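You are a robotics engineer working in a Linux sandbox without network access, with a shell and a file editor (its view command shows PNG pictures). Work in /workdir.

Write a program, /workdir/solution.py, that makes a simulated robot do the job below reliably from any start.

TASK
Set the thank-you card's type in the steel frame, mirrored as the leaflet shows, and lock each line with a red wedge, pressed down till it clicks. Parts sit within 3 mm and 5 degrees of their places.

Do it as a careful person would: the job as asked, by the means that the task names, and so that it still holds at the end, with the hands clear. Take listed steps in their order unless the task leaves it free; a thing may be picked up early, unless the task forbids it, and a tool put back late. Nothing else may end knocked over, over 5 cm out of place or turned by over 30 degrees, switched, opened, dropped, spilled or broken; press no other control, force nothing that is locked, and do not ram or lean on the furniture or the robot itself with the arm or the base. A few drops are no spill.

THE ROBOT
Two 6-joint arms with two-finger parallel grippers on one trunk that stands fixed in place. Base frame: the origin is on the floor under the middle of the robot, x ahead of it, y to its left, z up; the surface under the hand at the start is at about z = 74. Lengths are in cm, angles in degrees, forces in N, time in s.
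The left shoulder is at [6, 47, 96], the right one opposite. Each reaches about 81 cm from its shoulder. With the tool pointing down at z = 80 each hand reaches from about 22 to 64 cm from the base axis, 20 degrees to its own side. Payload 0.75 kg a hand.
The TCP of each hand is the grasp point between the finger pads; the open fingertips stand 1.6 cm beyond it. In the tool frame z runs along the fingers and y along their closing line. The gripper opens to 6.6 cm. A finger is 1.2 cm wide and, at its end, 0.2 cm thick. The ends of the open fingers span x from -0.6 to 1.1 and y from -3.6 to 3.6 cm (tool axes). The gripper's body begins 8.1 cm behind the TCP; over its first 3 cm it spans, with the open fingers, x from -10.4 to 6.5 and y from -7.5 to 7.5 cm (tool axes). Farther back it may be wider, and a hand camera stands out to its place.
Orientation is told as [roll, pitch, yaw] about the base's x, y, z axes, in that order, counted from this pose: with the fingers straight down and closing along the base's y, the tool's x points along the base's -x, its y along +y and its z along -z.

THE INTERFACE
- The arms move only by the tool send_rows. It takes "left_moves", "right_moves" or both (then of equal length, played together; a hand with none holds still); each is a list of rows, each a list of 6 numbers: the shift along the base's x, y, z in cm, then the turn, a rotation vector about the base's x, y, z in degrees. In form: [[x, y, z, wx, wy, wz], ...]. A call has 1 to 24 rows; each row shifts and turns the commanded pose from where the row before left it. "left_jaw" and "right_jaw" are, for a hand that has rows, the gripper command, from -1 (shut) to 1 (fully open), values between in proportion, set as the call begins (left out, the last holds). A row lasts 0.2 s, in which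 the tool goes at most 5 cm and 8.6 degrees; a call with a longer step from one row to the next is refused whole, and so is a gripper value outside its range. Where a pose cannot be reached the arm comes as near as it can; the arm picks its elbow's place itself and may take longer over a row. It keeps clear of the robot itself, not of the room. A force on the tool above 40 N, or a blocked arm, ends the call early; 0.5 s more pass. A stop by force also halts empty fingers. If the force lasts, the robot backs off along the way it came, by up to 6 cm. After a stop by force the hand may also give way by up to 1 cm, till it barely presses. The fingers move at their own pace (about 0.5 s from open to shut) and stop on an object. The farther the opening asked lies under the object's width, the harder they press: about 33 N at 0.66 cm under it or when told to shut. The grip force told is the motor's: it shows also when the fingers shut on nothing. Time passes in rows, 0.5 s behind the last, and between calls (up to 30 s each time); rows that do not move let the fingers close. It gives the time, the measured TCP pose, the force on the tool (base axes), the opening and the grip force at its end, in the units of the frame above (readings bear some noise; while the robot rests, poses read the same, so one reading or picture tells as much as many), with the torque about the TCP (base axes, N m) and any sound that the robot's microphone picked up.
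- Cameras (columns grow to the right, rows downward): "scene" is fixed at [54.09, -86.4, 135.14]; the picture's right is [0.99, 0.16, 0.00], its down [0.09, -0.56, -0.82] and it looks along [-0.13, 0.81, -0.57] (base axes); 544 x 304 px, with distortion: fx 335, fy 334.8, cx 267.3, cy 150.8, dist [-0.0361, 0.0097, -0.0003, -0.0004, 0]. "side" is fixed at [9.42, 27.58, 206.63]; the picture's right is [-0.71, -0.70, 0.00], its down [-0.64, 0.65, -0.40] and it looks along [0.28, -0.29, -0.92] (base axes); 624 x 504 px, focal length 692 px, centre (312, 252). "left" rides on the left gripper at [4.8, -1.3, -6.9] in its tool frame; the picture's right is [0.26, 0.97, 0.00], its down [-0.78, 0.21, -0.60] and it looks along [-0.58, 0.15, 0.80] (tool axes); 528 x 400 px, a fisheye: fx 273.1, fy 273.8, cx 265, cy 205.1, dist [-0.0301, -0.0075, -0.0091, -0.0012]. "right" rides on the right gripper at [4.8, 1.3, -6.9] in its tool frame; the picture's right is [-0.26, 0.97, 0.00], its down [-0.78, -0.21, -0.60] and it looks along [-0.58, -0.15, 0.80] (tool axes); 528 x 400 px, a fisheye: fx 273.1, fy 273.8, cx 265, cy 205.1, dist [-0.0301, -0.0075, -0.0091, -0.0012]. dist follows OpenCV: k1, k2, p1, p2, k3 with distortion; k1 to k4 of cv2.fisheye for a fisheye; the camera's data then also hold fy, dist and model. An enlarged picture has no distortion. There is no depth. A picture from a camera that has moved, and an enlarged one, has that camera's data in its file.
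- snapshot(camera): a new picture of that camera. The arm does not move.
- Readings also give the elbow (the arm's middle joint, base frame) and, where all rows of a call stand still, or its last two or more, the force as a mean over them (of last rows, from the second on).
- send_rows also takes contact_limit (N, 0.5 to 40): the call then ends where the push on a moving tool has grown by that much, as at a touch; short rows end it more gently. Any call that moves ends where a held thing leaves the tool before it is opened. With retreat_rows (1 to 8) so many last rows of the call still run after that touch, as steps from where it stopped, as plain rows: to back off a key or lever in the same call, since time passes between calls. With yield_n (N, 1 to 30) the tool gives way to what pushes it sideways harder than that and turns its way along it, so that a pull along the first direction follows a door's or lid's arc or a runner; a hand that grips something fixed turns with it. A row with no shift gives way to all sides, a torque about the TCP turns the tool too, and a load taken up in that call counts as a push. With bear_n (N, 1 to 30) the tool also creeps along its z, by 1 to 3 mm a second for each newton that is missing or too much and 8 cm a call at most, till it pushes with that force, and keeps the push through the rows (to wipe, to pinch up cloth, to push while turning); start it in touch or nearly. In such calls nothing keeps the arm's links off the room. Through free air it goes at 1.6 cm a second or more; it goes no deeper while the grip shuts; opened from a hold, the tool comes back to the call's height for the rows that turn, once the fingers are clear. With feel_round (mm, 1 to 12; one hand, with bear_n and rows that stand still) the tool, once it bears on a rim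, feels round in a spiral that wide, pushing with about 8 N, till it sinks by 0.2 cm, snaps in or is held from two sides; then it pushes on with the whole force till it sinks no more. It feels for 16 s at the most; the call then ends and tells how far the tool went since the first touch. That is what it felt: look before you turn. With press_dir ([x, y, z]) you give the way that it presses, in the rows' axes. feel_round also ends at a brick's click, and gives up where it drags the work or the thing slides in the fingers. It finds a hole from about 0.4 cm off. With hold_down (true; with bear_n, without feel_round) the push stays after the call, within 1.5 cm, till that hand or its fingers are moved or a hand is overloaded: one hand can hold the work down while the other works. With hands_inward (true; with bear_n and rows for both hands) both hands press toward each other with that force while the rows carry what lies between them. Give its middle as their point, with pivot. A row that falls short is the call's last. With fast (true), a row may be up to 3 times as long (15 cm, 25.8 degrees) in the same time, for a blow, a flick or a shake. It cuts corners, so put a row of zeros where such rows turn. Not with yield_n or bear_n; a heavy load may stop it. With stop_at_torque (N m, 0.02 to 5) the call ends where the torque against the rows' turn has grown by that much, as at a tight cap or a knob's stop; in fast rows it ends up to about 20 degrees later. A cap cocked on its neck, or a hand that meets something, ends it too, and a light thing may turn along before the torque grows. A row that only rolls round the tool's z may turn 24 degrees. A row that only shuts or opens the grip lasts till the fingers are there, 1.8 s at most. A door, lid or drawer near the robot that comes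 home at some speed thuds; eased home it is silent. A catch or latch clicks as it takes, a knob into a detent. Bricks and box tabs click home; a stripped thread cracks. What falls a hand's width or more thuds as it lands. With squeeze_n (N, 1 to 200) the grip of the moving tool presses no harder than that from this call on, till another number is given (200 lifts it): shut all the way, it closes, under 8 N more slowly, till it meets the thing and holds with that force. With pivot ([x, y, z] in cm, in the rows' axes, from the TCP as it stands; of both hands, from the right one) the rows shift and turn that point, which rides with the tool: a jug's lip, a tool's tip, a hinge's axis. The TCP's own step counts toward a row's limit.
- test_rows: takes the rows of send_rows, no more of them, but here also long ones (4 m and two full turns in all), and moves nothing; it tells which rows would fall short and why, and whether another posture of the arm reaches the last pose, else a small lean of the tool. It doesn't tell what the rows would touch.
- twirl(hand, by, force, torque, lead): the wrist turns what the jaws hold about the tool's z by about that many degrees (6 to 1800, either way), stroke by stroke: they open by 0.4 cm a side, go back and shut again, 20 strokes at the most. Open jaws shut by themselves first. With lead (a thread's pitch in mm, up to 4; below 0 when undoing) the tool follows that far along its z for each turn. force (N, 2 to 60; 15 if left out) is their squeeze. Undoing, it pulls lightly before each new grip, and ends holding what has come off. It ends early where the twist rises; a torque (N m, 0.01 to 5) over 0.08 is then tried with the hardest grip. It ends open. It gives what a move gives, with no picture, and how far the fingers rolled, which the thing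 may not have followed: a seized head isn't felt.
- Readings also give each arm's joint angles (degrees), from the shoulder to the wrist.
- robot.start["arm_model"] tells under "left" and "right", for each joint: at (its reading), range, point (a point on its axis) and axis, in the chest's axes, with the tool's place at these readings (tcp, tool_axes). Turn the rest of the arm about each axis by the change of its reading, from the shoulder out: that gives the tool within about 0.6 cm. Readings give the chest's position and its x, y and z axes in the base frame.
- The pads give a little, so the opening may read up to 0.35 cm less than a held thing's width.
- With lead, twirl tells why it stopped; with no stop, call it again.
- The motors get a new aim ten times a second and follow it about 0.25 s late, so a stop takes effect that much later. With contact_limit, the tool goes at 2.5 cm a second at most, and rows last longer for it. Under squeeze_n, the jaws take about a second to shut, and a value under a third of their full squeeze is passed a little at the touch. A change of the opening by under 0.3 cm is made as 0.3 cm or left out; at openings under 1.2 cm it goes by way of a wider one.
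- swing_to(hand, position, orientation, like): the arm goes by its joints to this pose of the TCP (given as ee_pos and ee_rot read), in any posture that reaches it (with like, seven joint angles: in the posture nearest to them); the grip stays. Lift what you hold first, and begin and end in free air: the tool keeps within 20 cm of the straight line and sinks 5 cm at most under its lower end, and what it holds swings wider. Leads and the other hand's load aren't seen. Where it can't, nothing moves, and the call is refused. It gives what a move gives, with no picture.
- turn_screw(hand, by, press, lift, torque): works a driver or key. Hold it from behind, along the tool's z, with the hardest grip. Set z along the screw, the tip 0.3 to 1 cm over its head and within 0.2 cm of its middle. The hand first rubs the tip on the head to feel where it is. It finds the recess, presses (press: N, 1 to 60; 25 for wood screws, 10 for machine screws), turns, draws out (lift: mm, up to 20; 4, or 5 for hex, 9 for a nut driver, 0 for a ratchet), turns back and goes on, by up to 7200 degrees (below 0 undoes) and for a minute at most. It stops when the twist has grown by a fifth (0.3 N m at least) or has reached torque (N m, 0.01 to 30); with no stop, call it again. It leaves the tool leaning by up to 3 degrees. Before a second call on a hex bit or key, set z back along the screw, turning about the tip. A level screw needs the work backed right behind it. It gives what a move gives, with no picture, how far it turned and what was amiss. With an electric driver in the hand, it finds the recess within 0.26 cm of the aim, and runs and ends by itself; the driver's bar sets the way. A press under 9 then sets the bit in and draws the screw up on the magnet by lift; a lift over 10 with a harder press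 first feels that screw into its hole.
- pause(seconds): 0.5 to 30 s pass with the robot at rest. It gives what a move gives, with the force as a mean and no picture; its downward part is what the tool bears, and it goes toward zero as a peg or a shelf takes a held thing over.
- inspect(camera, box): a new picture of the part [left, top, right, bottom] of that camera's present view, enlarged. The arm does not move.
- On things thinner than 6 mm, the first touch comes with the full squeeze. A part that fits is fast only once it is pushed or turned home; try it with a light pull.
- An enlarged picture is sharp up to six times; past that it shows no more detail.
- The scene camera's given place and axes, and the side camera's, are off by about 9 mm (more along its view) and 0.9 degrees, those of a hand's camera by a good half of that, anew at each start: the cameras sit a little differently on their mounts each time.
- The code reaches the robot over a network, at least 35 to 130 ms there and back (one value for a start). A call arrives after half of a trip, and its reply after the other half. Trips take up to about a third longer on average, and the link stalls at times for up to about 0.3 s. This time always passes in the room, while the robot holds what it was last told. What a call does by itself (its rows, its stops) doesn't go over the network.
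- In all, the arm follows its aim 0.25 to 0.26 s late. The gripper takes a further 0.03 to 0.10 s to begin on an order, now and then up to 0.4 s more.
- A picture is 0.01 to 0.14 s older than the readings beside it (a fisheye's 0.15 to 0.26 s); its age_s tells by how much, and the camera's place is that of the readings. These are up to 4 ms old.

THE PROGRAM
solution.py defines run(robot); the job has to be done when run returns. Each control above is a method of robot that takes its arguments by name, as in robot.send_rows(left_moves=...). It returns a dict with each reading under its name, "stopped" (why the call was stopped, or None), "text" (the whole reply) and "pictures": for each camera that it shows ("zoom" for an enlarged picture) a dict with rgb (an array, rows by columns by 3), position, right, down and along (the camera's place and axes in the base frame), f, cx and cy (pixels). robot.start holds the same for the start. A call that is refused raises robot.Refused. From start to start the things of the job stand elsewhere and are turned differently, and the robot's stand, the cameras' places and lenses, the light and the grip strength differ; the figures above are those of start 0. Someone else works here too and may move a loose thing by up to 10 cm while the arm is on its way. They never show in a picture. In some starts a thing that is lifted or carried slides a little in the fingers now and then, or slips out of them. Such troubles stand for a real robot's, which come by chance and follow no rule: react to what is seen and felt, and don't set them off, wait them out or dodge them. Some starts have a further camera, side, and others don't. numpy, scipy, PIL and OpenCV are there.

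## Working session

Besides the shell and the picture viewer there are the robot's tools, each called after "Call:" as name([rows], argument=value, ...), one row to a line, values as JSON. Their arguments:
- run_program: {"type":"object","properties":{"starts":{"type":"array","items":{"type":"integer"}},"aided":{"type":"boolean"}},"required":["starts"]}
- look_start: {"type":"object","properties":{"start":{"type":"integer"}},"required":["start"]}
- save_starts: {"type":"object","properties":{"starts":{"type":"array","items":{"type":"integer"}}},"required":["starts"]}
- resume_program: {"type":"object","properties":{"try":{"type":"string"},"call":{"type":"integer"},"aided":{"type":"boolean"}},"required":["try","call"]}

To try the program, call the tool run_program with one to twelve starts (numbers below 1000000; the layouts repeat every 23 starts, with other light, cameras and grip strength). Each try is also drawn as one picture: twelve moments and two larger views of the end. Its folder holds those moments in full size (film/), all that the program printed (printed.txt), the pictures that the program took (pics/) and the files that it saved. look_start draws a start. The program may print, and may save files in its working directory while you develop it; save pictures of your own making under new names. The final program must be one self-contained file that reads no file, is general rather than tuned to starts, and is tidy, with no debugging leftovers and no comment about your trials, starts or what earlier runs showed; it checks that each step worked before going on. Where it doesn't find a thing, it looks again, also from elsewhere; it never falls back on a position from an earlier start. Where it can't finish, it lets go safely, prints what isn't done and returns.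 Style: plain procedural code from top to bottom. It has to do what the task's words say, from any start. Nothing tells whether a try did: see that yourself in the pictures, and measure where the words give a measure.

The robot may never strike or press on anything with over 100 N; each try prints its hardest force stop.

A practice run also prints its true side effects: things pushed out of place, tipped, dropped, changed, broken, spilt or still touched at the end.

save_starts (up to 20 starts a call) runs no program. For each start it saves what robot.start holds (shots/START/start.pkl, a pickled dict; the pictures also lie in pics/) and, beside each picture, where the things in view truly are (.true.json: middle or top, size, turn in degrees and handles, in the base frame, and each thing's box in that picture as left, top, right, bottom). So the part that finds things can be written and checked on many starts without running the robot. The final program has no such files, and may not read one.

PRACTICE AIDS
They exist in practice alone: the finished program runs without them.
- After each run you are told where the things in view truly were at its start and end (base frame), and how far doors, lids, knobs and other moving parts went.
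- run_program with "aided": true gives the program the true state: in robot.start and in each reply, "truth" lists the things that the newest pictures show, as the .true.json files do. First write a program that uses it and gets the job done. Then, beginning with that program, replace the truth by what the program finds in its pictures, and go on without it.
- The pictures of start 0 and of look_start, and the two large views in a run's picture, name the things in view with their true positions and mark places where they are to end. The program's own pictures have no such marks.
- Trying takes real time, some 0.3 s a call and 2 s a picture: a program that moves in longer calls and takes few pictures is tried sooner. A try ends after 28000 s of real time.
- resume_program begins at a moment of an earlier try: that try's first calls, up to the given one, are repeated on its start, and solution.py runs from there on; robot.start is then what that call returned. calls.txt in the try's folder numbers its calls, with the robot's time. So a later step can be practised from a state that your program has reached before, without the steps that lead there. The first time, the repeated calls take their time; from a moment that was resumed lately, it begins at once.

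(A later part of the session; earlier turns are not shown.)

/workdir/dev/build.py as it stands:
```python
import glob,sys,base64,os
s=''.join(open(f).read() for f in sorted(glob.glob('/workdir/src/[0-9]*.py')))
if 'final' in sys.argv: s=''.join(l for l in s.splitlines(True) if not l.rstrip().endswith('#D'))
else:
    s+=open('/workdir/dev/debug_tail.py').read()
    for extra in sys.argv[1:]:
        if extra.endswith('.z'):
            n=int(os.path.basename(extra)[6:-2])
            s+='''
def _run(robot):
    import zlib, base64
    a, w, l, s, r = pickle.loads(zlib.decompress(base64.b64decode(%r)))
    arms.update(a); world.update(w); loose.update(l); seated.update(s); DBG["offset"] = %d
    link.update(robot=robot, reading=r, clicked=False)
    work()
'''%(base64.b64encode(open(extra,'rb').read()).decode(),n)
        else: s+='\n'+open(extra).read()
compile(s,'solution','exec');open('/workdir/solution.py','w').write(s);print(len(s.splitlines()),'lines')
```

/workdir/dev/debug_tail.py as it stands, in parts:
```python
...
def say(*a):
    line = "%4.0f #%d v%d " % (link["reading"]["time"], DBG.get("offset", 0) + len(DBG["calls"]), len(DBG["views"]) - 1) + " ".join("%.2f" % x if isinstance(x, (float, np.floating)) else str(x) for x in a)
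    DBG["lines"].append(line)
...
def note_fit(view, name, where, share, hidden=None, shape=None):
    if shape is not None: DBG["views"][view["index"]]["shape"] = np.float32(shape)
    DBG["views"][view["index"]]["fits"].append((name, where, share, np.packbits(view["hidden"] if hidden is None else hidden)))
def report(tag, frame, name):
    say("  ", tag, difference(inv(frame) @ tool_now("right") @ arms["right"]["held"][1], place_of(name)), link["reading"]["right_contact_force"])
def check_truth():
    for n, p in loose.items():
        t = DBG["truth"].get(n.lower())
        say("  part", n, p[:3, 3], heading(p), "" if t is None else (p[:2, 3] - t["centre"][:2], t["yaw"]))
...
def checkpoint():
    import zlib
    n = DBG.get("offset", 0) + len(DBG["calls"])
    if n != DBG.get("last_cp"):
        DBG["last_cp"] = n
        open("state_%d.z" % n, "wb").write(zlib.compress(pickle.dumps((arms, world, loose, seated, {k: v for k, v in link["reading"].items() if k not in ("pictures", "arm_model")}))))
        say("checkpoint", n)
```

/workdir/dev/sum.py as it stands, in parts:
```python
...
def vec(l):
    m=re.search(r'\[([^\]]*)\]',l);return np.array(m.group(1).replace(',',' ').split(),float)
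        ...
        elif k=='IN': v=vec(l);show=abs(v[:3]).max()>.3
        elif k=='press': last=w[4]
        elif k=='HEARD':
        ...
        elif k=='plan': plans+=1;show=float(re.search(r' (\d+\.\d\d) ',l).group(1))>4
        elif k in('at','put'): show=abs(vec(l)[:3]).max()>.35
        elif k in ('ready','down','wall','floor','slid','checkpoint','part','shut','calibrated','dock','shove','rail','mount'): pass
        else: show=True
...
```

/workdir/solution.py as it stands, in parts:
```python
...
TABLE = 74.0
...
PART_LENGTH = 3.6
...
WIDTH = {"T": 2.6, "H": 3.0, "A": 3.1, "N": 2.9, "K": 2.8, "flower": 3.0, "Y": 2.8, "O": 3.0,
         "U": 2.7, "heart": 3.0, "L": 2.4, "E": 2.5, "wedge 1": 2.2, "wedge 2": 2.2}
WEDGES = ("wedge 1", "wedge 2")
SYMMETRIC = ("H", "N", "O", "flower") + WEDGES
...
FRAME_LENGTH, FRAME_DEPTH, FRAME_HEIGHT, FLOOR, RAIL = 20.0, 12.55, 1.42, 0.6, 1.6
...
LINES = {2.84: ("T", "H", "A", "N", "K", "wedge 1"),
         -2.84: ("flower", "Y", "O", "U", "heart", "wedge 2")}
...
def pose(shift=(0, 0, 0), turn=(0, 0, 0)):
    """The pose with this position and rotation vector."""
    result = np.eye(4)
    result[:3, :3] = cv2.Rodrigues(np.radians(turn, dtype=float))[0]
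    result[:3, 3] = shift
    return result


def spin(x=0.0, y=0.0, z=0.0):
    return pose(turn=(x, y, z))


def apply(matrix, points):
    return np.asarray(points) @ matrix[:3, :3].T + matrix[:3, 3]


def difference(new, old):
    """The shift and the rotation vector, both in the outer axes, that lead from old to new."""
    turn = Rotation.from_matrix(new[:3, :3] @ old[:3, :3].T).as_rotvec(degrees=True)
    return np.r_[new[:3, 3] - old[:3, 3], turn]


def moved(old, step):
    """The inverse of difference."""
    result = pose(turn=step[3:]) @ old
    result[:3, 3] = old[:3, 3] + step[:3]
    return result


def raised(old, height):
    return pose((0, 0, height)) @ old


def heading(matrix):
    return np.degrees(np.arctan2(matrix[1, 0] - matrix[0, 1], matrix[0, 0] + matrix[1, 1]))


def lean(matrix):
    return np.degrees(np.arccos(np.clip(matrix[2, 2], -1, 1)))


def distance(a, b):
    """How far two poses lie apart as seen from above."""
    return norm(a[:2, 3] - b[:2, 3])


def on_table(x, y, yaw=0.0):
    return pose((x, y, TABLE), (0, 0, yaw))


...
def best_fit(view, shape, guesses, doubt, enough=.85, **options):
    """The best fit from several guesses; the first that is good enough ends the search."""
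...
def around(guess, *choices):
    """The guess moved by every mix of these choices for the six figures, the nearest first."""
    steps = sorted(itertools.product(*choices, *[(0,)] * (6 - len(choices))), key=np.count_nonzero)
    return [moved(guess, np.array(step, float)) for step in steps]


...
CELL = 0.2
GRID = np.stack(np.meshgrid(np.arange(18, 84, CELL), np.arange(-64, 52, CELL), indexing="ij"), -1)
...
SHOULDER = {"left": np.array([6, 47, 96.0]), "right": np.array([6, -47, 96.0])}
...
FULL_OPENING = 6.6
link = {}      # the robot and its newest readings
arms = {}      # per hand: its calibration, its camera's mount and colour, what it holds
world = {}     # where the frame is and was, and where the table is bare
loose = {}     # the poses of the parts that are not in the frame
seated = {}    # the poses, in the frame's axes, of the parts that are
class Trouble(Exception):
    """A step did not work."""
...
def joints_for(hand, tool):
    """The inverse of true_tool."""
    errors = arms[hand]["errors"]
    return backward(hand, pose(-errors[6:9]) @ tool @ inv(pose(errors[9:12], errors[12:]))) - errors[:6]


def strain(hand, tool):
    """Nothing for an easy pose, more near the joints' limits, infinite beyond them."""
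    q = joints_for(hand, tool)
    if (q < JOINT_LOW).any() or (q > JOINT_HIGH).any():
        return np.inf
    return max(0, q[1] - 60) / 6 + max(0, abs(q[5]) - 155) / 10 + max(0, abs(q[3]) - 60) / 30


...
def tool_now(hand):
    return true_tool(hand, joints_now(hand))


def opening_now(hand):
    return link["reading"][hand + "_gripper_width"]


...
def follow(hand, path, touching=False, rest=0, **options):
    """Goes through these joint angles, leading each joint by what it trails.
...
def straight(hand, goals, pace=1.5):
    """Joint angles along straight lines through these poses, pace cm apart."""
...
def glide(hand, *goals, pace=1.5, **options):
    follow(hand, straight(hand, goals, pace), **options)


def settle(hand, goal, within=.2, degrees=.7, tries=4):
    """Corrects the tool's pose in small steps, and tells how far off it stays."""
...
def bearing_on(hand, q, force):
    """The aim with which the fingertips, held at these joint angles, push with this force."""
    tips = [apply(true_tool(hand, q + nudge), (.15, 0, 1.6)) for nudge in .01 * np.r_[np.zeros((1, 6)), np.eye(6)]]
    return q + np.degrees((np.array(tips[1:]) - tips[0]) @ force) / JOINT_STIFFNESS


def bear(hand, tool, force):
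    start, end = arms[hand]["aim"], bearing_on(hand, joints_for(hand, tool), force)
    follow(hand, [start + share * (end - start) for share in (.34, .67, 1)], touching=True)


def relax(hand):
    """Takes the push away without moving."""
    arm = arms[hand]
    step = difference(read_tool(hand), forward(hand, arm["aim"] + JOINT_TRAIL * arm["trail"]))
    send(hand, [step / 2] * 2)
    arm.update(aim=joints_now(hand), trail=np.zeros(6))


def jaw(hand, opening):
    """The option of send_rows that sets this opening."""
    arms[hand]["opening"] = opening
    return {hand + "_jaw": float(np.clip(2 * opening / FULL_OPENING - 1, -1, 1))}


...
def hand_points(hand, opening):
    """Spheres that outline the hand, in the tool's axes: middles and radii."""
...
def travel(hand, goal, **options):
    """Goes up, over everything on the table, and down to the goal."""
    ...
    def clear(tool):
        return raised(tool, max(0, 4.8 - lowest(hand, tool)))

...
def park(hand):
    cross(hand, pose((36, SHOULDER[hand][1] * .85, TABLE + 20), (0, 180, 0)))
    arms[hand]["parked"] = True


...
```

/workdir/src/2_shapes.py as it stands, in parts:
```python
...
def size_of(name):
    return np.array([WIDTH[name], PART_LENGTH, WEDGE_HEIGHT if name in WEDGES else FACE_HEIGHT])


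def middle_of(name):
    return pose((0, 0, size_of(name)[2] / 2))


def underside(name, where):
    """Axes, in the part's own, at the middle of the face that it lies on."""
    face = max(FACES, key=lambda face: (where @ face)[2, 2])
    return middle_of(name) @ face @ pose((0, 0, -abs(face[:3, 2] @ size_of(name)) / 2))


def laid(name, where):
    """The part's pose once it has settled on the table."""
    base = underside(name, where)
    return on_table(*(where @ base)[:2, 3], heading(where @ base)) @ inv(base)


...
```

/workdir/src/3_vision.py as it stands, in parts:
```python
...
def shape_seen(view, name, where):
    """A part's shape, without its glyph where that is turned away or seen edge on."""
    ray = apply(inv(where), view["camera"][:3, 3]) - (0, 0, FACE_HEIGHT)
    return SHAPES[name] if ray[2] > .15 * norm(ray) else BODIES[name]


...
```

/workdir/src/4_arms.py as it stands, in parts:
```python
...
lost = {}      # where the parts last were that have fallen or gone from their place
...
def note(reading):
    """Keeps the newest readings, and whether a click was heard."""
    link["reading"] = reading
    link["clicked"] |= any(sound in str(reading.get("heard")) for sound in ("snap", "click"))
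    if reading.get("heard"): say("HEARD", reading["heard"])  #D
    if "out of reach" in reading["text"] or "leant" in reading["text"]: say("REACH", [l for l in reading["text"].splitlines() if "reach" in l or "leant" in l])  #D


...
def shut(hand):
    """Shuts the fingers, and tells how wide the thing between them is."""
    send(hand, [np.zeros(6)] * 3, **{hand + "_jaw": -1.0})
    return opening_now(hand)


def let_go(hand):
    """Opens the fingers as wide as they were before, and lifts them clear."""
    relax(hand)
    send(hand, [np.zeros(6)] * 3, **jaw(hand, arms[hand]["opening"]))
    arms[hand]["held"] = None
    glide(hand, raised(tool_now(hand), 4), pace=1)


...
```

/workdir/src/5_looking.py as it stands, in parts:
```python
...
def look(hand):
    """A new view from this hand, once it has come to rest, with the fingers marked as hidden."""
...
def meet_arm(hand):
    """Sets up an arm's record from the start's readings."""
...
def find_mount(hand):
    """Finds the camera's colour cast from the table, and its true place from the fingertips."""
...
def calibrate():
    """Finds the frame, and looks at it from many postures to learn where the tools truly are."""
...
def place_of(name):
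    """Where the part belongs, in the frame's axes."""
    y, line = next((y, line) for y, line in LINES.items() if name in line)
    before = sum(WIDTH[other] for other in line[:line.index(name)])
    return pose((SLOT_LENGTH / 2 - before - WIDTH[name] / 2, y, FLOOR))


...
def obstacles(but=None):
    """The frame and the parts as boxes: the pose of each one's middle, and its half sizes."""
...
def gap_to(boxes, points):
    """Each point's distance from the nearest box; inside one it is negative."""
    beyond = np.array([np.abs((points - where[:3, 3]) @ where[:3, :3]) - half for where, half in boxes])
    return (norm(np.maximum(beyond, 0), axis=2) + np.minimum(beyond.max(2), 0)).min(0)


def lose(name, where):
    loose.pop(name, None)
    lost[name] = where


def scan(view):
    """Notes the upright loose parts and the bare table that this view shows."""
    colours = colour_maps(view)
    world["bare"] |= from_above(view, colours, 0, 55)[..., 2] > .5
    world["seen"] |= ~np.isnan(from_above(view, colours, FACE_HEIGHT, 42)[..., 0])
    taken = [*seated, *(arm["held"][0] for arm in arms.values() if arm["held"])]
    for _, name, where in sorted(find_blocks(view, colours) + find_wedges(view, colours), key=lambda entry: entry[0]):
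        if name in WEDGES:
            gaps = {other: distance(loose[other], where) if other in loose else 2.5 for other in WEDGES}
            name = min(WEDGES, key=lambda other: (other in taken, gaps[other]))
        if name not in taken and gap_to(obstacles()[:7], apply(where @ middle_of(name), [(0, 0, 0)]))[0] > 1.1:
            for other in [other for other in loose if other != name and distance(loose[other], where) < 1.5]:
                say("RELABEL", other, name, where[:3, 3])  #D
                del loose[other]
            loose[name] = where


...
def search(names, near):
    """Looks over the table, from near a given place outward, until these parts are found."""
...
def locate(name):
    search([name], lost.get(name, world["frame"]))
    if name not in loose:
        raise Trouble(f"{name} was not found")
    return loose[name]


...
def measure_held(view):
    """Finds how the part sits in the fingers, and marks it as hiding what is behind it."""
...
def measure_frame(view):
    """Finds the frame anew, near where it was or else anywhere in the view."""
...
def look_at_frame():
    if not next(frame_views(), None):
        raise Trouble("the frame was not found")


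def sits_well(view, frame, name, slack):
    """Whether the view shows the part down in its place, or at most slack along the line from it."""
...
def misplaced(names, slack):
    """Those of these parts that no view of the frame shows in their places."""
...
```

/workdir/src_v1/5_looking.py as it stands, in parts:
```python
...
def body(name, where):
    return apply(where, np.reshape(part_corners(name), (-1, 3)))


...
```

```bash
cd /workdir && python3 - <<'E'
def sub(f,a,b,n=1):
    s=open('/workdir/src/'+f).read();assert s.count(a)>=1,(f,a);open('/workdir/src/'+f,'w').write(s.replace(a,b,n))
sub('5_looking.py','''        if name not in taken and gap_to(obstacles()[:7], apply(where @ middle_of(name), [(0, 0, 0)]))[0] > 1.1:
''','''        if name not in taken and not on_frame(where):
''')
sub('5_looking.py','''def lose(name, where):''','''def on_frame(where):
    x, y, _ = apply(inv(world["frame"]), where[:3, 3])
    return abs(x) < FRAME_LENGTH / 2 + .9 and abs(y) < FRAME_DEPTH / 2 + .9


def lose(name, where):''')
E
cat > src/6_planning.py <<'E'
# ------------------------------------------------------------------------------ planning

HOVER = 3.5
SETTING_TILT, SETTING_OPENING = 25, PART_LENGTH + 1.4
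DRAG_BEARING = -150


def grip_pose(height, yaw=0, tilt=0, roll=0, back=0):
    """The tool's pose, in a thing's axes, with the fingertips at this height. With no yaw they
    close along the thing's y; a positive tilt lifts the camera; back grips nearer to the hand."""
    return (spin(z=yaw) @ pose((back * np.sign(tilt), 0, height), (0, tilt, 0)) @ spin(x=roll)
            @ spin(y=180) @ pose((-.15, 0, -1.6)))


def setting_grip(name):
    return grip_pose(1.85 if name in WEDGES else 1.1, 0, SETTING_TILT)


def crowding(hand, tool, opening, boxes):
    """Nothing where the hand has room, more where it is close to things, infinite where it has none."""
    points, radii = hand_points(hand, opening)
    points = apply(tool, points)
    gap = (np.minimum(gap_to(boxes, points), points[:, 2] - TABLE + .2) - radii).min()
    return np.inf if gap < .05 else 4 * max(0, .6 - gap)


def effort(hand, tool, opening, boxes, limit=np.inf):
    """How hard it is for the hand to come down to this pose; infinite where that passes the limit."""
    cost = strain(hand, tool)
    if cost < limit:
        cost = max(cost, strain(hand, raised(tool, HOVER)))
    return cost + crowding(hand, tool, opening, boxes) if cost < limit else np.inf


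def grips(name):
    """All ways to take a loose part as it lies, as (cost, hand, grip, opening), the easiest first."""
    where, boxes, result = loose[name], obstacles(name), []
    base = underside(name, where)
    size = np.abs(size_of(name) @ base[:3, :3])
    slants = [(0, 0), *itertools.product((15, -15), (0, 12, -12)), (0, 12), (0, -12), (28, 0), (-28, 0)]
    for hand, quarter, tilt, (askew, roll), back in itertools.product(
            arms, range(4), (0, 15, -15, 25, -25, 35, -32, -38, -44, -49), slants, (0, .6)):
        if (back or roll or abs(askew) > 20) and tilt > -30:
            continue
        grip = base @ grip_pose(size[2] - 1.2, 90 * quarter + askew, tilt, roll, back)
        opening = round(size[1 - quarter % 2] + 1.5 + abs(askew) / 25 + abs(roll) / 30, 1)
        cost = abs(tilt) / 30 + abs(askew) / 9 + abs(roll) / 7 + back * 1.5 + effort(hand, where @ grip, opening, boxes)
        if cost < np.inf:
            result.append((cost, hand, grip, opening))
    return sorted(result, key=lambda entry: entry[0])


def facings(name, where):
    return [where, where @ spin(z=180)] if name in SYMMETRIC else [where]


def setting_effort(name, where, boxes):
    """How hard it is for the right hand to take the part as it has to for setting it."""
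    return effort("right", where @ setting_grip(name), SETTING_OPENING, boxes) if lean(where) < 30 else np.inf


def dock_pose():
    """The nearest place to draw the frame to, at which the right hand reaches all of it with ease."""
    way = apply(spin(z=DRAG_BEARING), (1, 0, 0))
    for length in range(25):
        dock = pose(length * way) @ world["frame"]
        if all(joints_for("right", dock @ place_of(name) @ setting_grip(name))[1] < 52 for name in WEDGES):
            break
    return dock


def lane(start, end):
    """The boxes that the frame sweeps on its way from start to end."""
    return [(moved(start, difference(end, start) * share) @ pose((0, 1.5, 0)),
             (FRAME_LENGTH / 2, FRAME_DEPTH / 2 + 1.5, 5)) for share in np.linspace(0, 1, 6)]


def in_lane(end, margin):
    boxes = lane(world["frame"], end)
    return [name for name, where in loose.items() if gap_to(boxes, body(name, where)).min() < margin]


def free_spots(name):
    """Points of bare table that are clear of the other parts and of the frame's ways."""
    points = np.array([(x, y, TABLE + 1) for x in np.arange(29, 52, 2.) for y in np.arange(-46, 33, 2.)])
    bare = world["bare"] | (norm(GRID - loose[name][:2, 3], axis=2) < 5) if name in loose else world["bare"]
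    share = cv2.blur(np.float32(bare), (37, 37))[tuple(np.int32((points[:, :2] - GRID[0, 0]) / CELL).T)]
    lanes = lane(world["home"], world["dock"]) + lane(world["frame"], world["dock"])
    return points[(share > .93) & (gap_to(obstacles(name), points) > 4.2) & (gap_to(lanes, points) > 4.6), :2]


def handy_places(name, where, spots):
    """Places, as (cost, pose), for the part lying as it does, where the hands have more choice."""
    flat, result = laid(name, where), []
    for spot, yaw in itertools.product(spots, (0, 45, -45, 90, -90)):
        reach = min(norm(spot - shoulder[:2]) for shoulder in SHOULDER.values())
        place = pose((*spot, 0), (0, 0, yaw)) @ pose((*-flat[:2, 3], 0)) @ flat
        result.append((abs(reach - 45) / 10 + abs(spot[1]) / 20, place))
    return result


def ready_places(name, spots):
    """Places, as (cost, pose), from which the right hand can take the part for setting."""
    boxes, result = obstacles(name), []
    for spot, yaw in itertools.product(spots, (0, 15, -15, 30)):
        place = on_table(*spot, heading(world["dock"]) + yaw)
        cost = setting_effort(name, place, boxes) + abs(yaw) / 40 + distance(place, world["dock"]) / 30
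        result += [(cost, facing) for facing in facings(name, place) if cost < 2.5]
    return result


def tipping_places(name, spots):
    """Places, as (cost, pose), at which a toppled part stands on an edge, ready to tip over
    toward its foot."""
    flat, result = laid(name, loose[name]), []
    flat = inv(flat @ underside(name, flat)) @ flat
    for axis, angle in itertools.product(np.r_[np.eye(3)[:2], -np.eye(3)[:2]], (78, 68)):
        tipped = pose(turn=angle * axis) @ flat
        if lean(tipped) < lean(flat) - 45:
            tipped = pose(-(tipped @ middle_of(name))[:3, 3] * (1, 1, 0) - (0, 0, body(name, tipped)[:, 2].min())) @ tipped
            result += [((78 - angle) / 10 + abs(norm(spot - SHOULDER["right"][:2]) - 42) / 10, on_table(*spot, yaw) @ tipped)
                       for spot in spots[::max(1, len(spots) // 16)] for yaw in range(0, 360, 30)]
    return result


def plan_move(name):
    """A grip and a new place that bring the part nearer to being set: (hand, grip, opening, place)."""
    boxes, spots, choices = obstacles(name), free_spots(name), grips(name)
    if lean(laid(name, loose[name])) < 45:
        places, detour, choices = ready_places(name, spots), 4, choices[:14]
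    else:
        places, detour, choices = tipping_places(name, spots), 8, choices[:60]
    places += [(cost + detour, place) for cost, place in handy_places(name, loose[name], spots)]
    places.sort(key=lambda entry: entry[0])
    best, plan = np.inf, None
    for grip_cost, hand, grip, opening in choices:
        for place_cost, place in places:
            cost = grip_cost + place_cost
            if cost >= best:
                break
            if abs((place @ grip)[2, 1] - (laid(name, loose[name]) @ grip)[2, 1]) < .25:
                cost += effort(hand, place @ grip, opening, boxes, best - cost)
                if cost < best:
                    best, plan = cost, (hand, grip, opening, place)
    if plan is None:
        raise Trouble(f"no hand can take {name}")
    say("plan", name, best, plan[0], "grip", heading(plan[1] @ spin(y=180)), 180 - lean(loose[name] @ plan[1]), "to", plan[3][:2, 3], heading(plan[3]), lean(plan[3]), 180 - lean(plan[3] @ plan[1]))  #D
    return plan


E
cat > src/7_skills.py <<'E'
# ------------------------------------------------------------------------------ handling parts


def sight(hand, name, where):
    """Finds the part anew from right above where it should be."""
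    view = look(hand)
    flat = norm(difference(where, laid(name, where))[2:] * (4, 1, 1, 1)) < 4
    guesses = around(where, (0, .7, -.7), (0, .7, -.7), (0,), (0,), (0,), (0, 20, -20))
    doubt = (1, 1, .4, .3, .3, 10) if flat else (1, 1, .4, 3, 3, 6)
    seen, share = best_fit(view, shape_seen(view, name, where), guesses, doubt, reaches=(12, 9, 6, 4, 3, 2, 2))
    note_fit(view, name, seen, share)  #D
    say("take", name, share, difference(seen, where))  #D
    if share < (.7 if flat else .5):
        lose(name, where)
        scan(view)
        raise Trouble(f"{name} is not where it was")
    loose[name] = seen
    scan(view)
    if name not in loose or distance(loose[name], seen) > 1.5:
        raise Trouble(f"another part lies where {name} was")
    if name not in SYMMETRIC and norm(difference(loose[name], seen)[3:]) > 90:
        raise Trouble(f"{name} lies the other way round")
    loose[name] = seen
    return seen


def take(hand, name, where, grip, opening):
    """Picks a loose part up."""
    travel(hand, raised(where @ grip, HOVER), **jaw(hand, opening))
    for _ in range(2):
        before, where = where, sight(hand, name, where)
        if distance(where, before) > .5 and effort(hand, where @ grip, opening, obstacles(name)) == np.inf:
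            raise Trouble(f"{name} needs another grip")
        if distance(where, before) < 1:
            break
        glide(hand, raised(where @ grip, HOVER))
    goal = where @ grip
    glide(hand, raised(goal, 1.8), raised(goal, 1.6), pace=1, rest=1)
    settle(hand, raised(goal, 1.6), .3, 2, 2)
    glide(hand, raised(goal, .1), pace=.6, rest=1)
    miss = settle(hand, goal, .2, 2, 2)
    say("at grip", difference(tool_now(hand), goal))  #D
    if miss > .5:
        raise Trouble(f"the fingers did not get down beside {name}")
    grip = inv(tool_now(hand)) @ where
    if not 1.7 < shut(hand) < opening - .6:
        raise Trouble(f"the fingers missed {name}")
    say("shut", opening_now(hand), opening)  #D
    arms[hand]["held"] = name, grip
    del loose[name]


def held_pose(hand):
    return tool_now(hand) @ arms[hand]["held"][1]


def tool_for(hand, where):
    """The tool's pose that puts the held part there."""
    return where @ inv(arms[hand]["held"][1])


def put_down(hand, place):
    """Sets the held part on the table, after a look at the spot."""
    name = arms[hand]["held"][0]
    travel(hand, tool_for(hand, raised(place, HOVER)))
    view = look(hand)
    with suppress(Trouble):
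        measure_held(view)
    scan(view)
    goal = tool_for(hand, place)
    if gap_to(obstacles(), body(name, place)).min() > .8:
        glide(hand, raised(goal, .9), rest=1)
        glide(hand, raised(goal, -.6), pace=.4, touching=True)
    say("put", difference(tool_now(hand), goal))  #D
    if difference(tool_now(hand), goal)[2] > 1.1:
        world["bare"][norm(GRID - place[:2, 3], axis=2) < 3] = False
        raise Trouble(f"there is no room for {name} on that spot")
    where = laid(name, held_pose(hand))
    let_go(hand)
    if lean(place @ underside(name, place)) > 5:
        lose(name, where)
    else:
        loose[name] = where


def move_part(name):
    where = locate(name)
    hand, grip, opening, place = plan_move(name)
    take(hand, name, where, grip, opening)
    put_down(hand, place)


def fetch(name):
    """Gets the part into the right hand, held as it has to be for setting it."""
    for _ in range(7):
        where = min(facings(name, locate(name)), key=lambda where: setting_effort(name, where, obstacles(name)))
        if setting_effort(name, where, obstacles(name)) < 2.5:
            return take("right", name, where, setting_grip(name), SETTING_OPENING)
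        move_part(name)
    raise Trouble(f"{name} could not be brought within reach")


# ------------------------------------------------------------------------------ setting type


def slot_pose(place, along, across, up, roll=0):
    """The right tool's pose that holds its part this far from its place."""
    return tool_for("right", place @ pose((along, across, up), (roll, 0, 0)))


def close_up(place, *rest):
    """Slides the held part along the line till it meets the part before it."""
    along = .35
    for _ in range(2):
        glide("right", slot_pose(place, along, *rest), pace=.25, touching=True)
        short = -(inv(place) @ held_pose("right"))[0, 3]
        report("slid", place)  #D
        if short < .06:
            break
        along += min(short + .1, .4)


def lower_in(place, wedge):
    """The part goes in rolled a little, so that its near edge dips into the slot and the slot's
    wall guides it. A block is closed up once it is down, a wedge before."""
    ready = slot_pose(place, -.8, .3, 1.45, 5)
    glide("right", slot_pose(place, -.8, .3, 3.2), raised(ready, .5), ready, pace=.8, rest=1)
    settle("right", ready, .15, .5, 5)
    report("ready", place)  #D
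    along, dip = (0, .4) if wedge else (-.8, .7)
    if wedge:
        close_up(place, .3, 1.35, 5)
    glide("right", slot_pose(place, along, .3, dip, 5), pace=.25, touching=True)
    report("down", place)  #D
    glide("right", slot_pose(place, along, -.3, dip - .1, 5), pace=.15, touching=True)
    report("wall", place)  #D
    glide("right", slot_pose(place, along, -.2, .2, 2), slot_pose(place, along, 0, -.25), pace=.2, touching=True)
    report("floor", place)  #D
    if not wedge:
        close_up(place, 0, -.25)
        bear("right", tool_now("right"), (0, 0, -5))
        report("borne", place)  #D
    relax("right")


def press_till_click():
    """Presses the held wedge down harder and harder."""
    tool = tool_now("right")
    with suppress(Trouble):
        for force in range(12, 45, 4):
            if not link["clicked"]:
                bear("right", tool, (0, 0, -force))
                say("press", force, difference(tool_now("right"), tool), link["reading"]["right_contact_force"], link["clicked"])  #D
    relax("right")


def insert(name):
    """Puts the held part in its place; a wedge is pressed till it clicks."""
    wedge, link["clicked"] = name in WEDGES, False
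    for _ in range(3):
        travel("right", slot_pose(world["frame"] @ place_of(name), 2, 0, 3.4))
        view = look("right")
        measure_held(view)
        lower_in(measure_frame(view) @ place_of(name), wedge)
        view = look("right")
        where = measure_held(view)
        off = inv(measure_frame(view) @ place_of(name)) @ where
        say("IN", name, difference(off, np.eye(4)), link["clicked"])  #D
        down = off[2, 3] < (.75 if wedge else .55) and abs(off[1, 3]) < .25 and lean(off) < 6
        if down and wedge:
            press_till_click()
        if link["clicked"] if wedge else down:
            return
        glide("right", raised(tool_now("right"), 3.2), pace=.5)
    raise Trouble(f"{name} does not go into its place")


def set_part(name):
    """Fetches a part, sets it, and checks that it stays."""
    for other in [other for other in loose if other != name and on_frame(loose[other])]:
        move_part(other)
    fetch(name)
    insert(name)
    seated[name] = place_of(name)
    let_go("right")
    if name not in WEDGES:
        view = look("right")
        if not sits_well(view, measure_frame(view), name, .6) and misplaced([name], .6):
            lose(name, world["frame"] @ seated.pop(name))
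            raise Trouble(f"{name} did not stay in its place")


# ------------------------------------------------------------------------------ moving the frame


def shove(goal, contact):
    """With the hand on the frame at this pose in its axes, slides the frame to the goal."""
    way = goal[:3, 3] - world["frame"][:3, 3]
    way /= norm(way)
    path = straight("right", [goal @ contact], .7)
    try:
        follow("right", [bearing_on("right", q, min(k + 1, 3) * 3.5 * way) for k, q in enumerate(path)], touching=True)
    finally:
        say("shove", difference(tool_now("right"), goal @ contact), link["reading"]["right_contact_force"])  #D
        world["frame"] = pose((tool_now("right") - goal @ contact)[:3, 3] @ way * way) @ goal
    relax("right")


def draw_frame(goal):
    """Pinches the frame's near rail, where the line of its way crosses, and draws it to the goal."""
    way, y = apply(inv(world["frame"]), goal[:3, 3]), RAIL / 2 - FRAME_DEPTH / 2
    contact = pose((np.clip(way[0] / min(way[1], -.1) * y, -5, 5), y, 0)) @ grip_pose(FLOOR + .35, 0, 15)
    before = world["frame"]
    travel("right", raised(before @ contact, 3), **jaw("right", 3.6))
    tool = measure_frame(look("right")) @ contact
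    if distance(world["frame"], before) > 1.5:
        raise Trouble("the frame has moved")
    glide("right", raised(tool, .2), pace=.8, rest=1)
    if settle("right", tool, .2, 2, 3) > .6 or not 1 < shut("right") < 2.2:
        raise Trouble("the fingers missed the frame's rail")
    say("rail", opening_now("right"))  #D
    shove(pose(goal[:3, 3] * (1, 1, 0) + world["frame"][:3, 3] * (0, 0, 1), (0, 0, heading(goal))), contact)
    let_go("right")


def dock_frame():
    """Clears the frame's way, and draws it to where the right hand reaches all of it."""
    for _ in range(15):
        checkpoint()  #D
        if not in_lane(world["dock"], 2):
            look_at_frame()
            say("docked?", difference(world["frame"], world["dock"]))  #D
            if distance(world["frame"], world["dock"]) < 1.5 and abs(heading(inv(world["dock"]) @ world["frame"])) < 8:
                return
        blocking = in_lane(world["dock"], 2)
        if blocking:
            move_part(blocking[0])
        else:
            draw_frame(world["dock"])
    raise Trouble("the frame could not be drawn within reach")


def push_frame(axis, length):
    """Pushes the frame along one of its axes, with the open fingertips against the middle of a side."""
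    way = np.sign(length) * np.eye(3)[axis]
    goal = world["frame"] @ pose(abs(length) * way)
    yaw = np.degrees(np.arctan2(way[1], way[0]))
    side = pose(-((FRAME_LENGTH, FRAME_DEPTH)[axis] / 2 + .55) * way)
    contact = side @ (grip_pose(.65, yaw, -20) if axis else grip_pose(.65, yaw + 180, 15))
    before = world["frame"] @ pose(-way) @ contact
    if in_lane(goal, .5) or effort("right", before, FULL_OPENING, obstacles()) + strain("right", goal @ contact) == np.inf:
        return
    travel("right", raised(before, HOVER), **jaw("right", FULL_OPENING))
    glide("right", raised(before, .2), pace=.8, rest=1)
    settle("right", before, .25, 2, 3)
    glide("right", world["frame"] @ contact, pace=.5, touching=True)
    shove(goal, contact)
    glide("right", pose(-world["frame"][:3, :3] @ way) @ tool_now("right"))
    look_at_frame()


def return_frame():
    """Pushes the frame back to about where it stood."""
    look_at_frame()
    for axis in (0, 1, 0, 1):
        length = apply(inv(world["frame"]), world["home"][:3, 3])[axis]
        if distance(world["frame"], world["home"]) > 3 and (-length, length)[axis] > 1.2:
            push_frame(axis, length - axis)
    say("home", difference(world["frame"], world["home"]))  #D


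E
cat > src/8_run.py <<'E'
# ------------------------------------------------------------------------------ the job


def put_aside(hand):
    """Sets the held part on the nearest free spot that the hand reaches."""
    name, grip = arms[hand]["held"]
    where, boxes = held_pose(hand), obstacles()
    places = [(effort(hand, place @ inv(grip), arms[hand]["opening"], boxes) + distance(place, where) / 20, place)
              for _, place in handy_places(name, where, free_spots(name))]
    cost, place = min(places, key=lambda entry: entry[0], default=(np.inf, None))
    if cost == np.inf:
        raise Trouble(f"there is no spot for {name}")
    put_down(hand, place)


def free_hand(hand):
    """Leaves the hand empty and clear of things, whatever it was doing."""
    note(link["robot"].pause(seconds=1))
    relax(hand)
    if arms[hand]["held"]:
        name = arms[hand]["held"][0]
        if opening_now(hand) < 1.5:
            say("LOST", name, held_pose(hand)[:3, 3])  #D
            lose(name, held_pose(hand))
        elif name in WEDGES and link["clicked"] and distance(held_pose(hand), world["frame"] @ place_of(name)) < 1.5:
            seated[name] = place_of(name)
        elif name not in seated:
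            return put_aside(hand)
    let_go(hand)


def recover():
    for hand in arms:
        for _ in range(4):
            if not arms[hand]["parked"]:
                try:
                    free_hand(hand)
                    break
                except Trouble as trouble:
                    say("TROUBLE in recover", trouble)  #D
                    print(f"While freeing the {hand} hand: {trouble}.")


def persist(step, *arguments):
    """Tries a step till it works, and tells whether it did."""
    for _ in range(6):
        try:
            step(*arguments)
            return True
        except Trouble as trouble:
            say("TROUBLE", step.__name__, arguments, trouble)  #D
            print(f"Trouble: {trouble}.")
            recover()
    return False


def get_ready():
    """Learns the cameras and the arms, and finds the frame and the parts."""
    for hand in arms:
        find_mount(hand)
    calibrate()
    search(list(WIDTH), world["frame"])
    check_truth()  #D
    world.update(home=world["frame"], dock=dock_pose())
    say("dock", world["dock"][:2, 3])  #D


def set_next(name):
    checkpoint()  #D
    if name not in seated:
        set_part(name)


def set_line(blocks):
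    """Sets a line's blocks in their order and checks them; from a misplaced one on, it begins again."""
    for name in blocks:
        if not persist(set_next, name):
            return
    wrong = misplaced(blocks, .7)
    if wrong:
        for name in blocks[blocks.index(wrong[0]):]:
            loose[name] = world["frame"] @ seated.pop(name)
        raise Trouble(f"{wrong[0]} is not in its place")


def check_result():
    world["amiss"] = misplaced(list(seated), .3)


def work():
    if seated or persist(dock_frame):
        for *blocks, _ in LINES.values():
            persist(set_line, blocks)
        for *blocks, wedge in LINES.values():
            if all(name in seated for name in blocks):
                persist(set_next, wedge)
    checkpoint()  #D
    persist(return_frame)
    persist(check_result)


def run(robot):
    for record in (arms, world, loose, lost, seated):
        record.clear()
    link.update(robot=robot, reading=robot.start, clicked=False)
    world.update(bare=np.zeros(GRID.shape[:2], bool), seen=np.zeros(GRID.shape[:2], bool), amiss=[])
    for hand in SHOULDER:
        meet_arm(hand)
    if persist(get_ready):
        work()
    for hand in arms:
        persist(park, hand)
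    undone = [name for line in LINES.values() for name in line if name not in seated or name in world["amiss"]]
    print("Not done: " + ", ".join(undone) + "." if undone else "The type is set and both lines are locked.")
E
python3 - <<'E'
s=open('/workdir/dev/debug_tail.py').read()
s=s.replace('''def report(tag, frame, name):
    say("  ", tag, difference(inv(frame) @ tool_now("right") @ arms["right"]["held"][1], place_of(name)), link["reading"]["right_contact_force"])''','''def report(tag, place):
    say("  ", tag, difference(inv(place) @ held_pose("right"), np.eye(4)), link["reading"]["right_contact_force"])''')
s=s.replace('pickle.dumps((arms, world, loose, seated, {','pickle.dumps((arms, world, loose, seated, lost, {')
s=s.replace('''if k not in ("pictures", "arm_model")}))))''','''if k not in ("pictures", "arm_model", "truth")}))))''')
open('/workdir/dev/debug_tail.py','w').write(s)
s=open('/workdir/dev/build.py').read()
s=s.replace("a, w, l, s, r = pickle","a, w, l, s, lo, r = pickle").replace("seated.update(s);","seated.update(s); lost.update(lo);")
s=s.replace("    work()\n'''","    work()\n    for hand in arms: park(hand)\n    print(list(seated), world['amiss'])\n'''")
open('/workdir/dev/build.py','w').write(s)
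s=open('/workdir/dev/sum.py').read()
s=s.replace("        elif k=='press'","""        elif k=='sits':
            s=float(re.search(r' (-?\\d\\.\\d\\d) \\[',l).group(1));sh.setdefault(k,[]).append(s);v=vec(l);show=s<.68 or abs(v[:3]).max()>.3 or abs(v[3:]).max()>3
        elif k=='press'""").replace("'slid',","'slid','borne','docked?',").replace("'calibrated',","").replace("abs(vec(l)[:3]).max()>.35","abs(vec(l)[:3]).max()>.5")
open('/workdir/dev/sum.py','w').write(s)
E
python3 dev/build.py && python3 -m pyflakes solution.py 2>/dev/null | head; python3 -c "
exec(open('/workdir/solution.py').read());print('ok')"
```

```text
1661 lines
ok
```

Call:
run_program(starts=[17,12,6,15], aided=true)

```text
start 17: the program ran to its end; ended at 1094 s after 652 calls; force stops 0; side effects: none; picture: runs/019_start17/film.png
truly, at the start (base frame, cm): letter t block middle [59.8, -23.2, 75.2], turned -77.0 degrees; letter h block middle [45.5, 16.7, 75.2], turned 79.0 degrees; letter a block middle [74.5, -30.9, 75.2], turned -107.0 degrees; letter n block middle [56.1, 30.3, 75.2], turned -17.0 degrees; letter k block middle [68.4, -19.1, 75.2], turned -83.0 degrees; flower block middle [59.7, 20.5, 75.2], turned 175.0 degrees; letter y block middle [43.1, 1.9, 75.2], turned 97.0 degrees; letter o block middle [45.2, -23.2, 75.2], turned -59.0 degrees; letter u block middle [57.5, 10.9, 75.2], turned -63.0 degrees; heart block middle [50.1, -32.1, 75.2], turned -101.0 degrees; locking wedge middle [42.6, -13.1, 75.4], turned -114.0 degrees; locking wedge middle [70.8, 15.1, 75.4], turned -31.0 degrees; printing frame middle [59.5, -5.0, 74.8], turned -90.0 degrees; letter e block middle [61.5, 26.5, 75.2], turned 82.0 degrees; letter l block middle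 [61.5, -29.0, 75.2], turned -85.0 degrees
truly, at the end (base frame, cm): letter t block middle [58.4, -12.9, 75.8], turned -92.0 degrees; letter h block middle [58.4, -10.1, 75.8], turned -92.0 degrees; letter a block middle [58.5, -7.0, 75.8], turned -92.0 degrees; letter n block middle [58.6, -4.0, 75.8], turned 88.0 degrees; letter k block middle [58.7, -1.2, 75.8], turned -92.0 degrees; flower block middle [52.7, -12.5, 75.8], turned -92.0 degrees; letter y block middle [52.8, -9.6, 75.8], turned -92.0 degrees; letter o block middle [52.9, -6.7, 75.8], turned -92.0 degrees; letter u block middle [52.9, -3.9, 75.8], turned -92.0 degrees; heart block middle [53.0, -1.1, 75.8], turned -92.0 degrees; locking wedge middle [58.8, 1.5, 76.0], turned -92.0 degrees; locking wedge middle [53.1, 1.7, 76.0], turned -92.0 degrees; letter e block middle [61.5, 26.5, 75.2], turned 82.0 degrees; letter l block middle [61.5, -29.0, 75.2], turned -85.0 degrees; paper pad middle [64.0, 49.0, 74.6], turned -95.0 degrees; ink case middle [57.0, -60.0, 74.9], turned -82.0 degrees
Trouble: wedge 1 is not where it was.
The type is set and both lines are locked.
calls 652 views 105 real 710 sim 1094.2 troubles 1

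start 12: the program ran to its end; ended at 1045 s after 671 calls; force stops 0; side effects: none; picture: runs/019_start12/film.png
truly, at the start (base frame, cm): letter t block middle [56.8, -22.2, 75.2], turned -89.0 degrees; letter h block middle [42.2, 9.2, 75.2], turned 100.0 degrees; letter a block middle [68.8, -39.4, 75.2], turned -106.0 degrees; letter n block middle [46.0, 20.1, 75.2], turned 2.0 degrees; letter k block middle [68.7, -18.0, 75.2], turned -93.0 degrees; flower block middle [59.6, 16.4, 75.2], turned -176.0 degrees; letter y block middle [47.5, 13.8, 75.2], turned 90.0 degrees; letter o block middle [49.7, -30.6, 75.2], turned -98.0 degrees; letter u block middle [56.6, 8.9, 75.2], turned -77.0 degrees; heart block middle [43.8, -33.4, 75.2], turned -113.0 degrees; locking wedge middle [43.9, -19.1, 75.4], turned -121.0 degrees; locking wedge middle [67.0, 13.4, 75.4], turned 26.0 degrees; printing frame middle [59.5, -5.0, 74.8], turned -90.0 degrees; letter e block middle [61.5, 26.5, 75.2], turned 82.0 degrees; letter l block middle [61.5, -29.0, 75.2], turned -85.0 degrees
truly, at the end (base frame, cm): letter t block middle [59.0, -13.4, 75.8], turned -91.0 degrees; letter h block middle [59.1, -10.6, 75.8], turned -91.0 degrees; letter a block middle [59.1, -7.5, 75.8], turned -91.0 degrees; letter n block middle [59.2, -4.5, 75.8], turned -91.0 degrees; letter k block middle [59.3, -1.7, 75.8], turned -91.0 degrees; flower block middle [53.3, -13.0, 75.8], turned 89.0 degrees; letter y block middle [53.4, -10.1, 75.8], turned -91.0 degrees; letter o block middle [53.5, -7.3, 75.8], turned 89.0 degrees; letter u block middle [53.5, -4.4, 75.8], turned -91.0 degrees; heart block middle [53.6, -1.6, 75.8], turned -91.0 degrees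; locking wedge middle [59.4, 1.0, 76.0], turned 88.0 degrees; locking wedge middle [53.7, 1.1, 76.0], turned 88.0 degrees; letter l block middle [61.5, -29.0, 75.2], turned -85.0 degrees; letter e block middle [61.5, 26.5, 75.2], turned 82.0 degrees; ink case middle [57.0, -60.0, 74.9], turned -82.0 degrees; paper pad middle [64.0, 49.0, 74.6], turned -95.0 degrees
The type is set and both lines are locked.
calls 671 views 113 real 675 sim 1045.0 troubles 0

start 6: the program ran to its end; ended at 1060 s after 645 calls; force stops 0; side effects: none; picture: runs/019_start6/film.png
truly, at the start (base frame, cm): letter t block middle [51.7, -22.7, 75.2], turned -55.0 degrees; letter h block middle [39.5, 13.8, 75.2], turned 123.0 degrees; letter a block middle [60.3, -36.6, 75.2], turned -66.0 degrees; letter n block middle [54.2, 17.3, 75.2], turned 11.0 degrees; letter k block middle [62.2, -25.6, 75.2], turned -89.0 degrees; flower block middle [62.0, 22.0, 75.2], turned -173.0 degrees; letter y block middle [47.0, 13.9, 75.2], turned 104.0 degrees; letter o block middle [41.1, -27.9, 75.2], turned -63.0 degrees; letter u block middle [58.0, 10.1, 75.2], turned -87.0 degrees; heart block middle [52.6, -38.2, 75.2], turned -69.0 degrees; locking wedge middle [39.3, -17.0, 75.4], turned -71.0 degrees; locking wedge middle [67.3, 13.2, 75.4], turned -1.0 degrees; printing frame middle [54.5, -5.0, 74.8], turned -90.0 degrees; letter e block middle [56.5, 26.5, 75.2], turned 82.0 degrees; letter l block middle [56.5, -29.0, 75.2], turned -85.0 degrees
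truly, at the end (base frame, cm): letter t block middle [53.4, -13.2, 75.8], turned -89.0 degrees; letter h block middle [53.3, -10.4, 75.8], turned -89.0 degrees; letter a block middle [53.3, -7.3, 75.8], turned -89.0 degrees; letter n block middle [53.2, -4.3, 75.8], turned -89.0 degrees; letter k block middle [53.1, -1.5, 75.8], turned -89.0 degrees; flower block middle [47.7, -13.0, 75.8], turned 91.0 degrees; letter y block middle [47.6, -10.1, 75.8], turned -89.0 degrees; letter o block middle [47.6, -7.3, 75.8], turned 91.0 degrees; letter u block middle [47.5, -4.5, 75.8], turned -89.0 degrees; heart block middle [47.4, -1.6, 75.8], turned -89.0 degrees; locking wedge middle [53.1, 1.2, 76.0], turned -89.0 degrees; locking wedge middle [47.4, 1.1, 76.0], turned -89.0 degrees; letter e block middle [56.5, 26.5, 75.2], turned 82.0 degrees; letter l block middle [56.5, -29.0, 75.2], turned -85.0 degrees; paper pad middle [59.0, 49.0, 74.6], turned -95.0 degrees; ink case middle [52.0, -60.0, 74.9], turned -82.0 degrees
Trouble: the fingers missed O.
Trouble: O is not where it was.
The type is set and both lines are locked.
calls 645 views 110 real 679 sim 1059.8 troubles 2

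start 15: the program ran to its end; ended at 932 s after 558 calls; force stops 0; side effects: none; picture: runs/019_start15/film.png
truly, at the start (base frame, cm): letter t block middle [54.0, -31.5, 75.2], turned -51.0 degrees; letter h block middle [36.3, -1.1, 75.2], turned 86.0 degrees; letter a block middle [56.1, -49.8, 75.2], turned -118.0 degrees; letter n block middle [37.8, 11.2, 75.2], turned 32.0 degrees; letter k block middle [63.3, -32.5, 75.2], turned -82.0 degrees; flower block middle [61.8, 8.2, 75.2], turned 166.0 degrees; letter y block middle [44.7, -0.4, 75.2], turned 98.0 degrees; letter o block middle [44.5, -41.1, 75.2], turned -77.0 degrees; letter u block middle [53.1, 2.1, 75.2], turned -104.0 degrees; heart block middle [43.6, -34.1, 75.2], turned -63.0 degrees; locking wedge middle [38.2, -20.3, 75.4], turned -73.0 degrees; locking wedge middle [62.9, 1.3, 75.4], turned -6.0 degrees; letter l block middle [56.5, -39.0, 75.2], turned -85.0 degrees; printing frame middle [54.5, -15.0, 74.8], turned -90.0 degrees; letter e block middle [56.5, 16.5, 75.2], turned 82.0 degrees
truly, at the end (base frame, cm): letter t block middle [53.8, -23.6, 75.8], turned -90.0 degrees; letter h block middle [53.8, -20.8, 75.8], turned 90.0 degrees; letter a block middle [53.8, -17.7, 75.8], turned -90.0 degrees; letter n block middle [53.8, -14.7, 75.8], turned 90.0 degrees; letter k block middle [53.8, -11.8, 75.8], turned -90.0 degrees; flower block middle [48.2, -23.4, 75.8], turned -90.0 degrees; letter y block middle [48.1, -20.5, 75.8], turned -90.0 degrees; letter o block middle [48.2, -17.6, 75.8], turned 90.0 degrees; letter u block middle [48.1, -14.7, 75.8], turned -90.0 degrees; heart block middle [48.1, -11.9, 75.8], turned -90.0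 degrees; locking wedge middle [53.8, -9.2, 76.0], turned 90.0 degrees; locking wedge middle [48.2, -9.2, 76.0], turned -90.0 degrees; letter l block middle [56.5, -39.0, 75.2], turned -85.0 degrees; paper pad middle [59.0, 39.0, 74.6], turned -95.0 degrees; printing frame middle [52.5, -16.5, 74.8], turned -90.0 degrees; letter e block middle [56.5, 16.5, 75.2], turned 82.0 degrees
The type is set and both lines are locked.
calls 558 views 92 real 593 sim 932.4 troubles 0
```

```bash
cd /workdir && python3 dev/sum.py 019 | cut -c1-170
```

```text
== 019_start12
     87 #48 v13 REACH ['left hand out of reach, approached as far as the arm can: row 1 (row 1: joint 2 at its end (1 is at the shoulder); short by 0.3 c
     88 #50 v14 calibrated 12 0.77 [58.   -5.54 74.  ] -91.28 
    916 #595 v102 plan wedge 2 4.37 left grip -85.14 45.28 to [35.  0.] 88.72 0.00 45.28
    939 #606 v104 held wedge 2 0.96 [ -0.08   0.22  -0.02 -11.81   1.     0.18]
   1032 #663 v110 home [-1.61 -1.18 -0.04  0.    0.   -1.63]
   1034 #666 v111 sits wedge 2 0.00 [ 0. -0.  0. -0.  0. -0.]
   min shares {'frame': 0.7, 'take': 0.77, 'held': 0.63, 'sits': 0.0} snap after [0, '12'] moves 10
== 019_start15
     97 #50 v14 calibrated 11 1.14 [ 53.   -15.16  74.  ] -89.98 
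    428 #253 v49 sits K 0.80 [-0.32  0.02 -0.05  0.01  0.04 -0.15]
    455 #267 v52 held flower 0.45 [ 0.09  0.16  0.25 -0.06  0.48 -0.43]
    505 #295 v55 IN flower [-0.04  0.07  0.41  0.7  -0.11  0.9 ] False
    511 #300 v56 sits flower 0.55 [-0.07  0.07 -0.07 -0.02 -0.02  0.42]
    520 #304 v57 sits flower 0.66 [-0.09  0.1  -0.01 -0.05 -0.04  0.35]
    734 #441 v76 frame 0.32 [ -3.51   3.77  -0.35   0.02   0.09 -90.24]
    747 #449 v78 sits heart 0.94 [-0.38 -0.04 -0.07 -0.02 -0.02 -0.1 ]
    785 #470 v81 frame 0.28 [  4.1    4.06  -2.19  -0.01  -0.02 -90.07]
    794 #477 v81 plan wedge 2 6.72 left grip -28.00 49.00 to [37. -4.] -89.98 0.00 49.00
    821 #492 v83 held wedge 2 0.51 [-0.21  0.18  0.72  0.01  0.22 -0.32]
    867 #521 v86 frame 0.17 [ 1.52 -0.72  0.98 -0.01  0.01 18.5 ]
    918 #550 v89 home [-2.11 -1.3   0.06  0.    0.   -0.64]
    922 #553 v90 sits wedge 1 0.00 [-0.  0.  0. -0. -0. -0.]
    922 #553 v90 sits wedge 2 0.00 [-0.  0.  0. -0. -0. -0.]
   min shares {'frame': 0.17, 'take': 0.79, 'held': 0.45, 'sits': 0.0} snap after ['16', '12'] moves 5
== 019_start17
     88 #47 v13 REACH ['left hand out of reach, approached as far as the arm can: row 15 (row 15: joint 2 at its end (1 is at the shoulder); short by 0.3
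     92 #50 v14 calibrated 12 0.87 [57.61 -4.74 74.  ] -90.45 
    204 #113 v27 take wedge 1 0.00 [0. 0. 0. 0. 0. 0.]
    204 #113 v27 TROUBLE dock_frame () wedge 1 is not where it was
    410 #237 v44 plan A 4.14 right grip 90.00 49.00 to [37.  6.] -90.45 0.00 49.00
    427 #247 v46 held A 0.59 [-0.33 -0.2   0.8   0.24  1.31  0.32]
    443 #256 v47 take A 0.86 [-1.1   0.15  0.16  0.    0.03  0.88]
    596 #354 v61 held K 0.57 [-0.1  -0.08 -0.02 -0.43  0.24  0.31]
    614 #368 v62 held K 0.59 [ 0.02  0.02 -0.02 -0.14  0.03  0.03]
    693 #407 v68 held flower 0.60 [-0.13 -0.08  0.49  0.28  0.02  0.44]
    706 #416 v69 held flower 0.56 [ 0.06  0.03 -0.07  0.1  -0.03 -0.17]
    771 #455 v76 held O 0.60 [ 0.04  0.02  0.03 -0.8   0.5   0.19]
    896 #538 v87 IN heart [ 0.1  -0.    0.31  0.38  1.16  0.22] False
    908 #546 v89 sits heart 0.00 [-0.  0. -0. -0. -0. -0.]
   1073 #641 v101 home [-2.22 -0.67 -0.01  0.    0.   -2.1 ]
   1076 #644 v102 sits wedge 1 0.00 [ 0. -0.  0. -0.  0.  0.]
   1076 #644 v102 sits wedge 2 0.00 [-0. -0.  0. -0.  0.  0.]
   1082 #647 v103 sits wedge 1 1.00 [-0.31 -0.14  0.05 -0.01 -0.13 -0.16]
   1086 #648 v103 REACH ['right hand out of reach, approached as far as the arm can: row 19 (row 19: the arm is stretched; short by 0.4 cm and 6.0 degree
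   min shares {'frame': 0.58, 'take': 0.0, 'held': 0.56, 'sits': 0.0} snap after ['16', '20'] moves 12
== 019_start6
     93 #50 v14 calibrated 12 0.91 [52.26 -4.6  74.  ] -90.45 
    700 #417 v78 TROUBLE set_next ('O',) the fingers missed O
    710 #425 v79 take O 0.06 [ 0.07  0.73  0.01 -0.    0.    0.23]
    710 #425 v79 TROUBLE set_next ('O',) O is not where it was
    871 #535 v94 sits heart 0.00 [ 0.  0.  0. -0.  0. -0.]
   1046 #637 v107 home [-2.55 -1.12 -0.11  0.    0.    1.1 ]
   1049 #640 v108 sits wedge 2 0.00 [-0. -0.  0.  0.  0. -0.]
   min shares {'frame': 0.63, 'take': 0.06, 'held': 0.67, 'sits': 0.0} snap after ['12', '16'] moves 8
```

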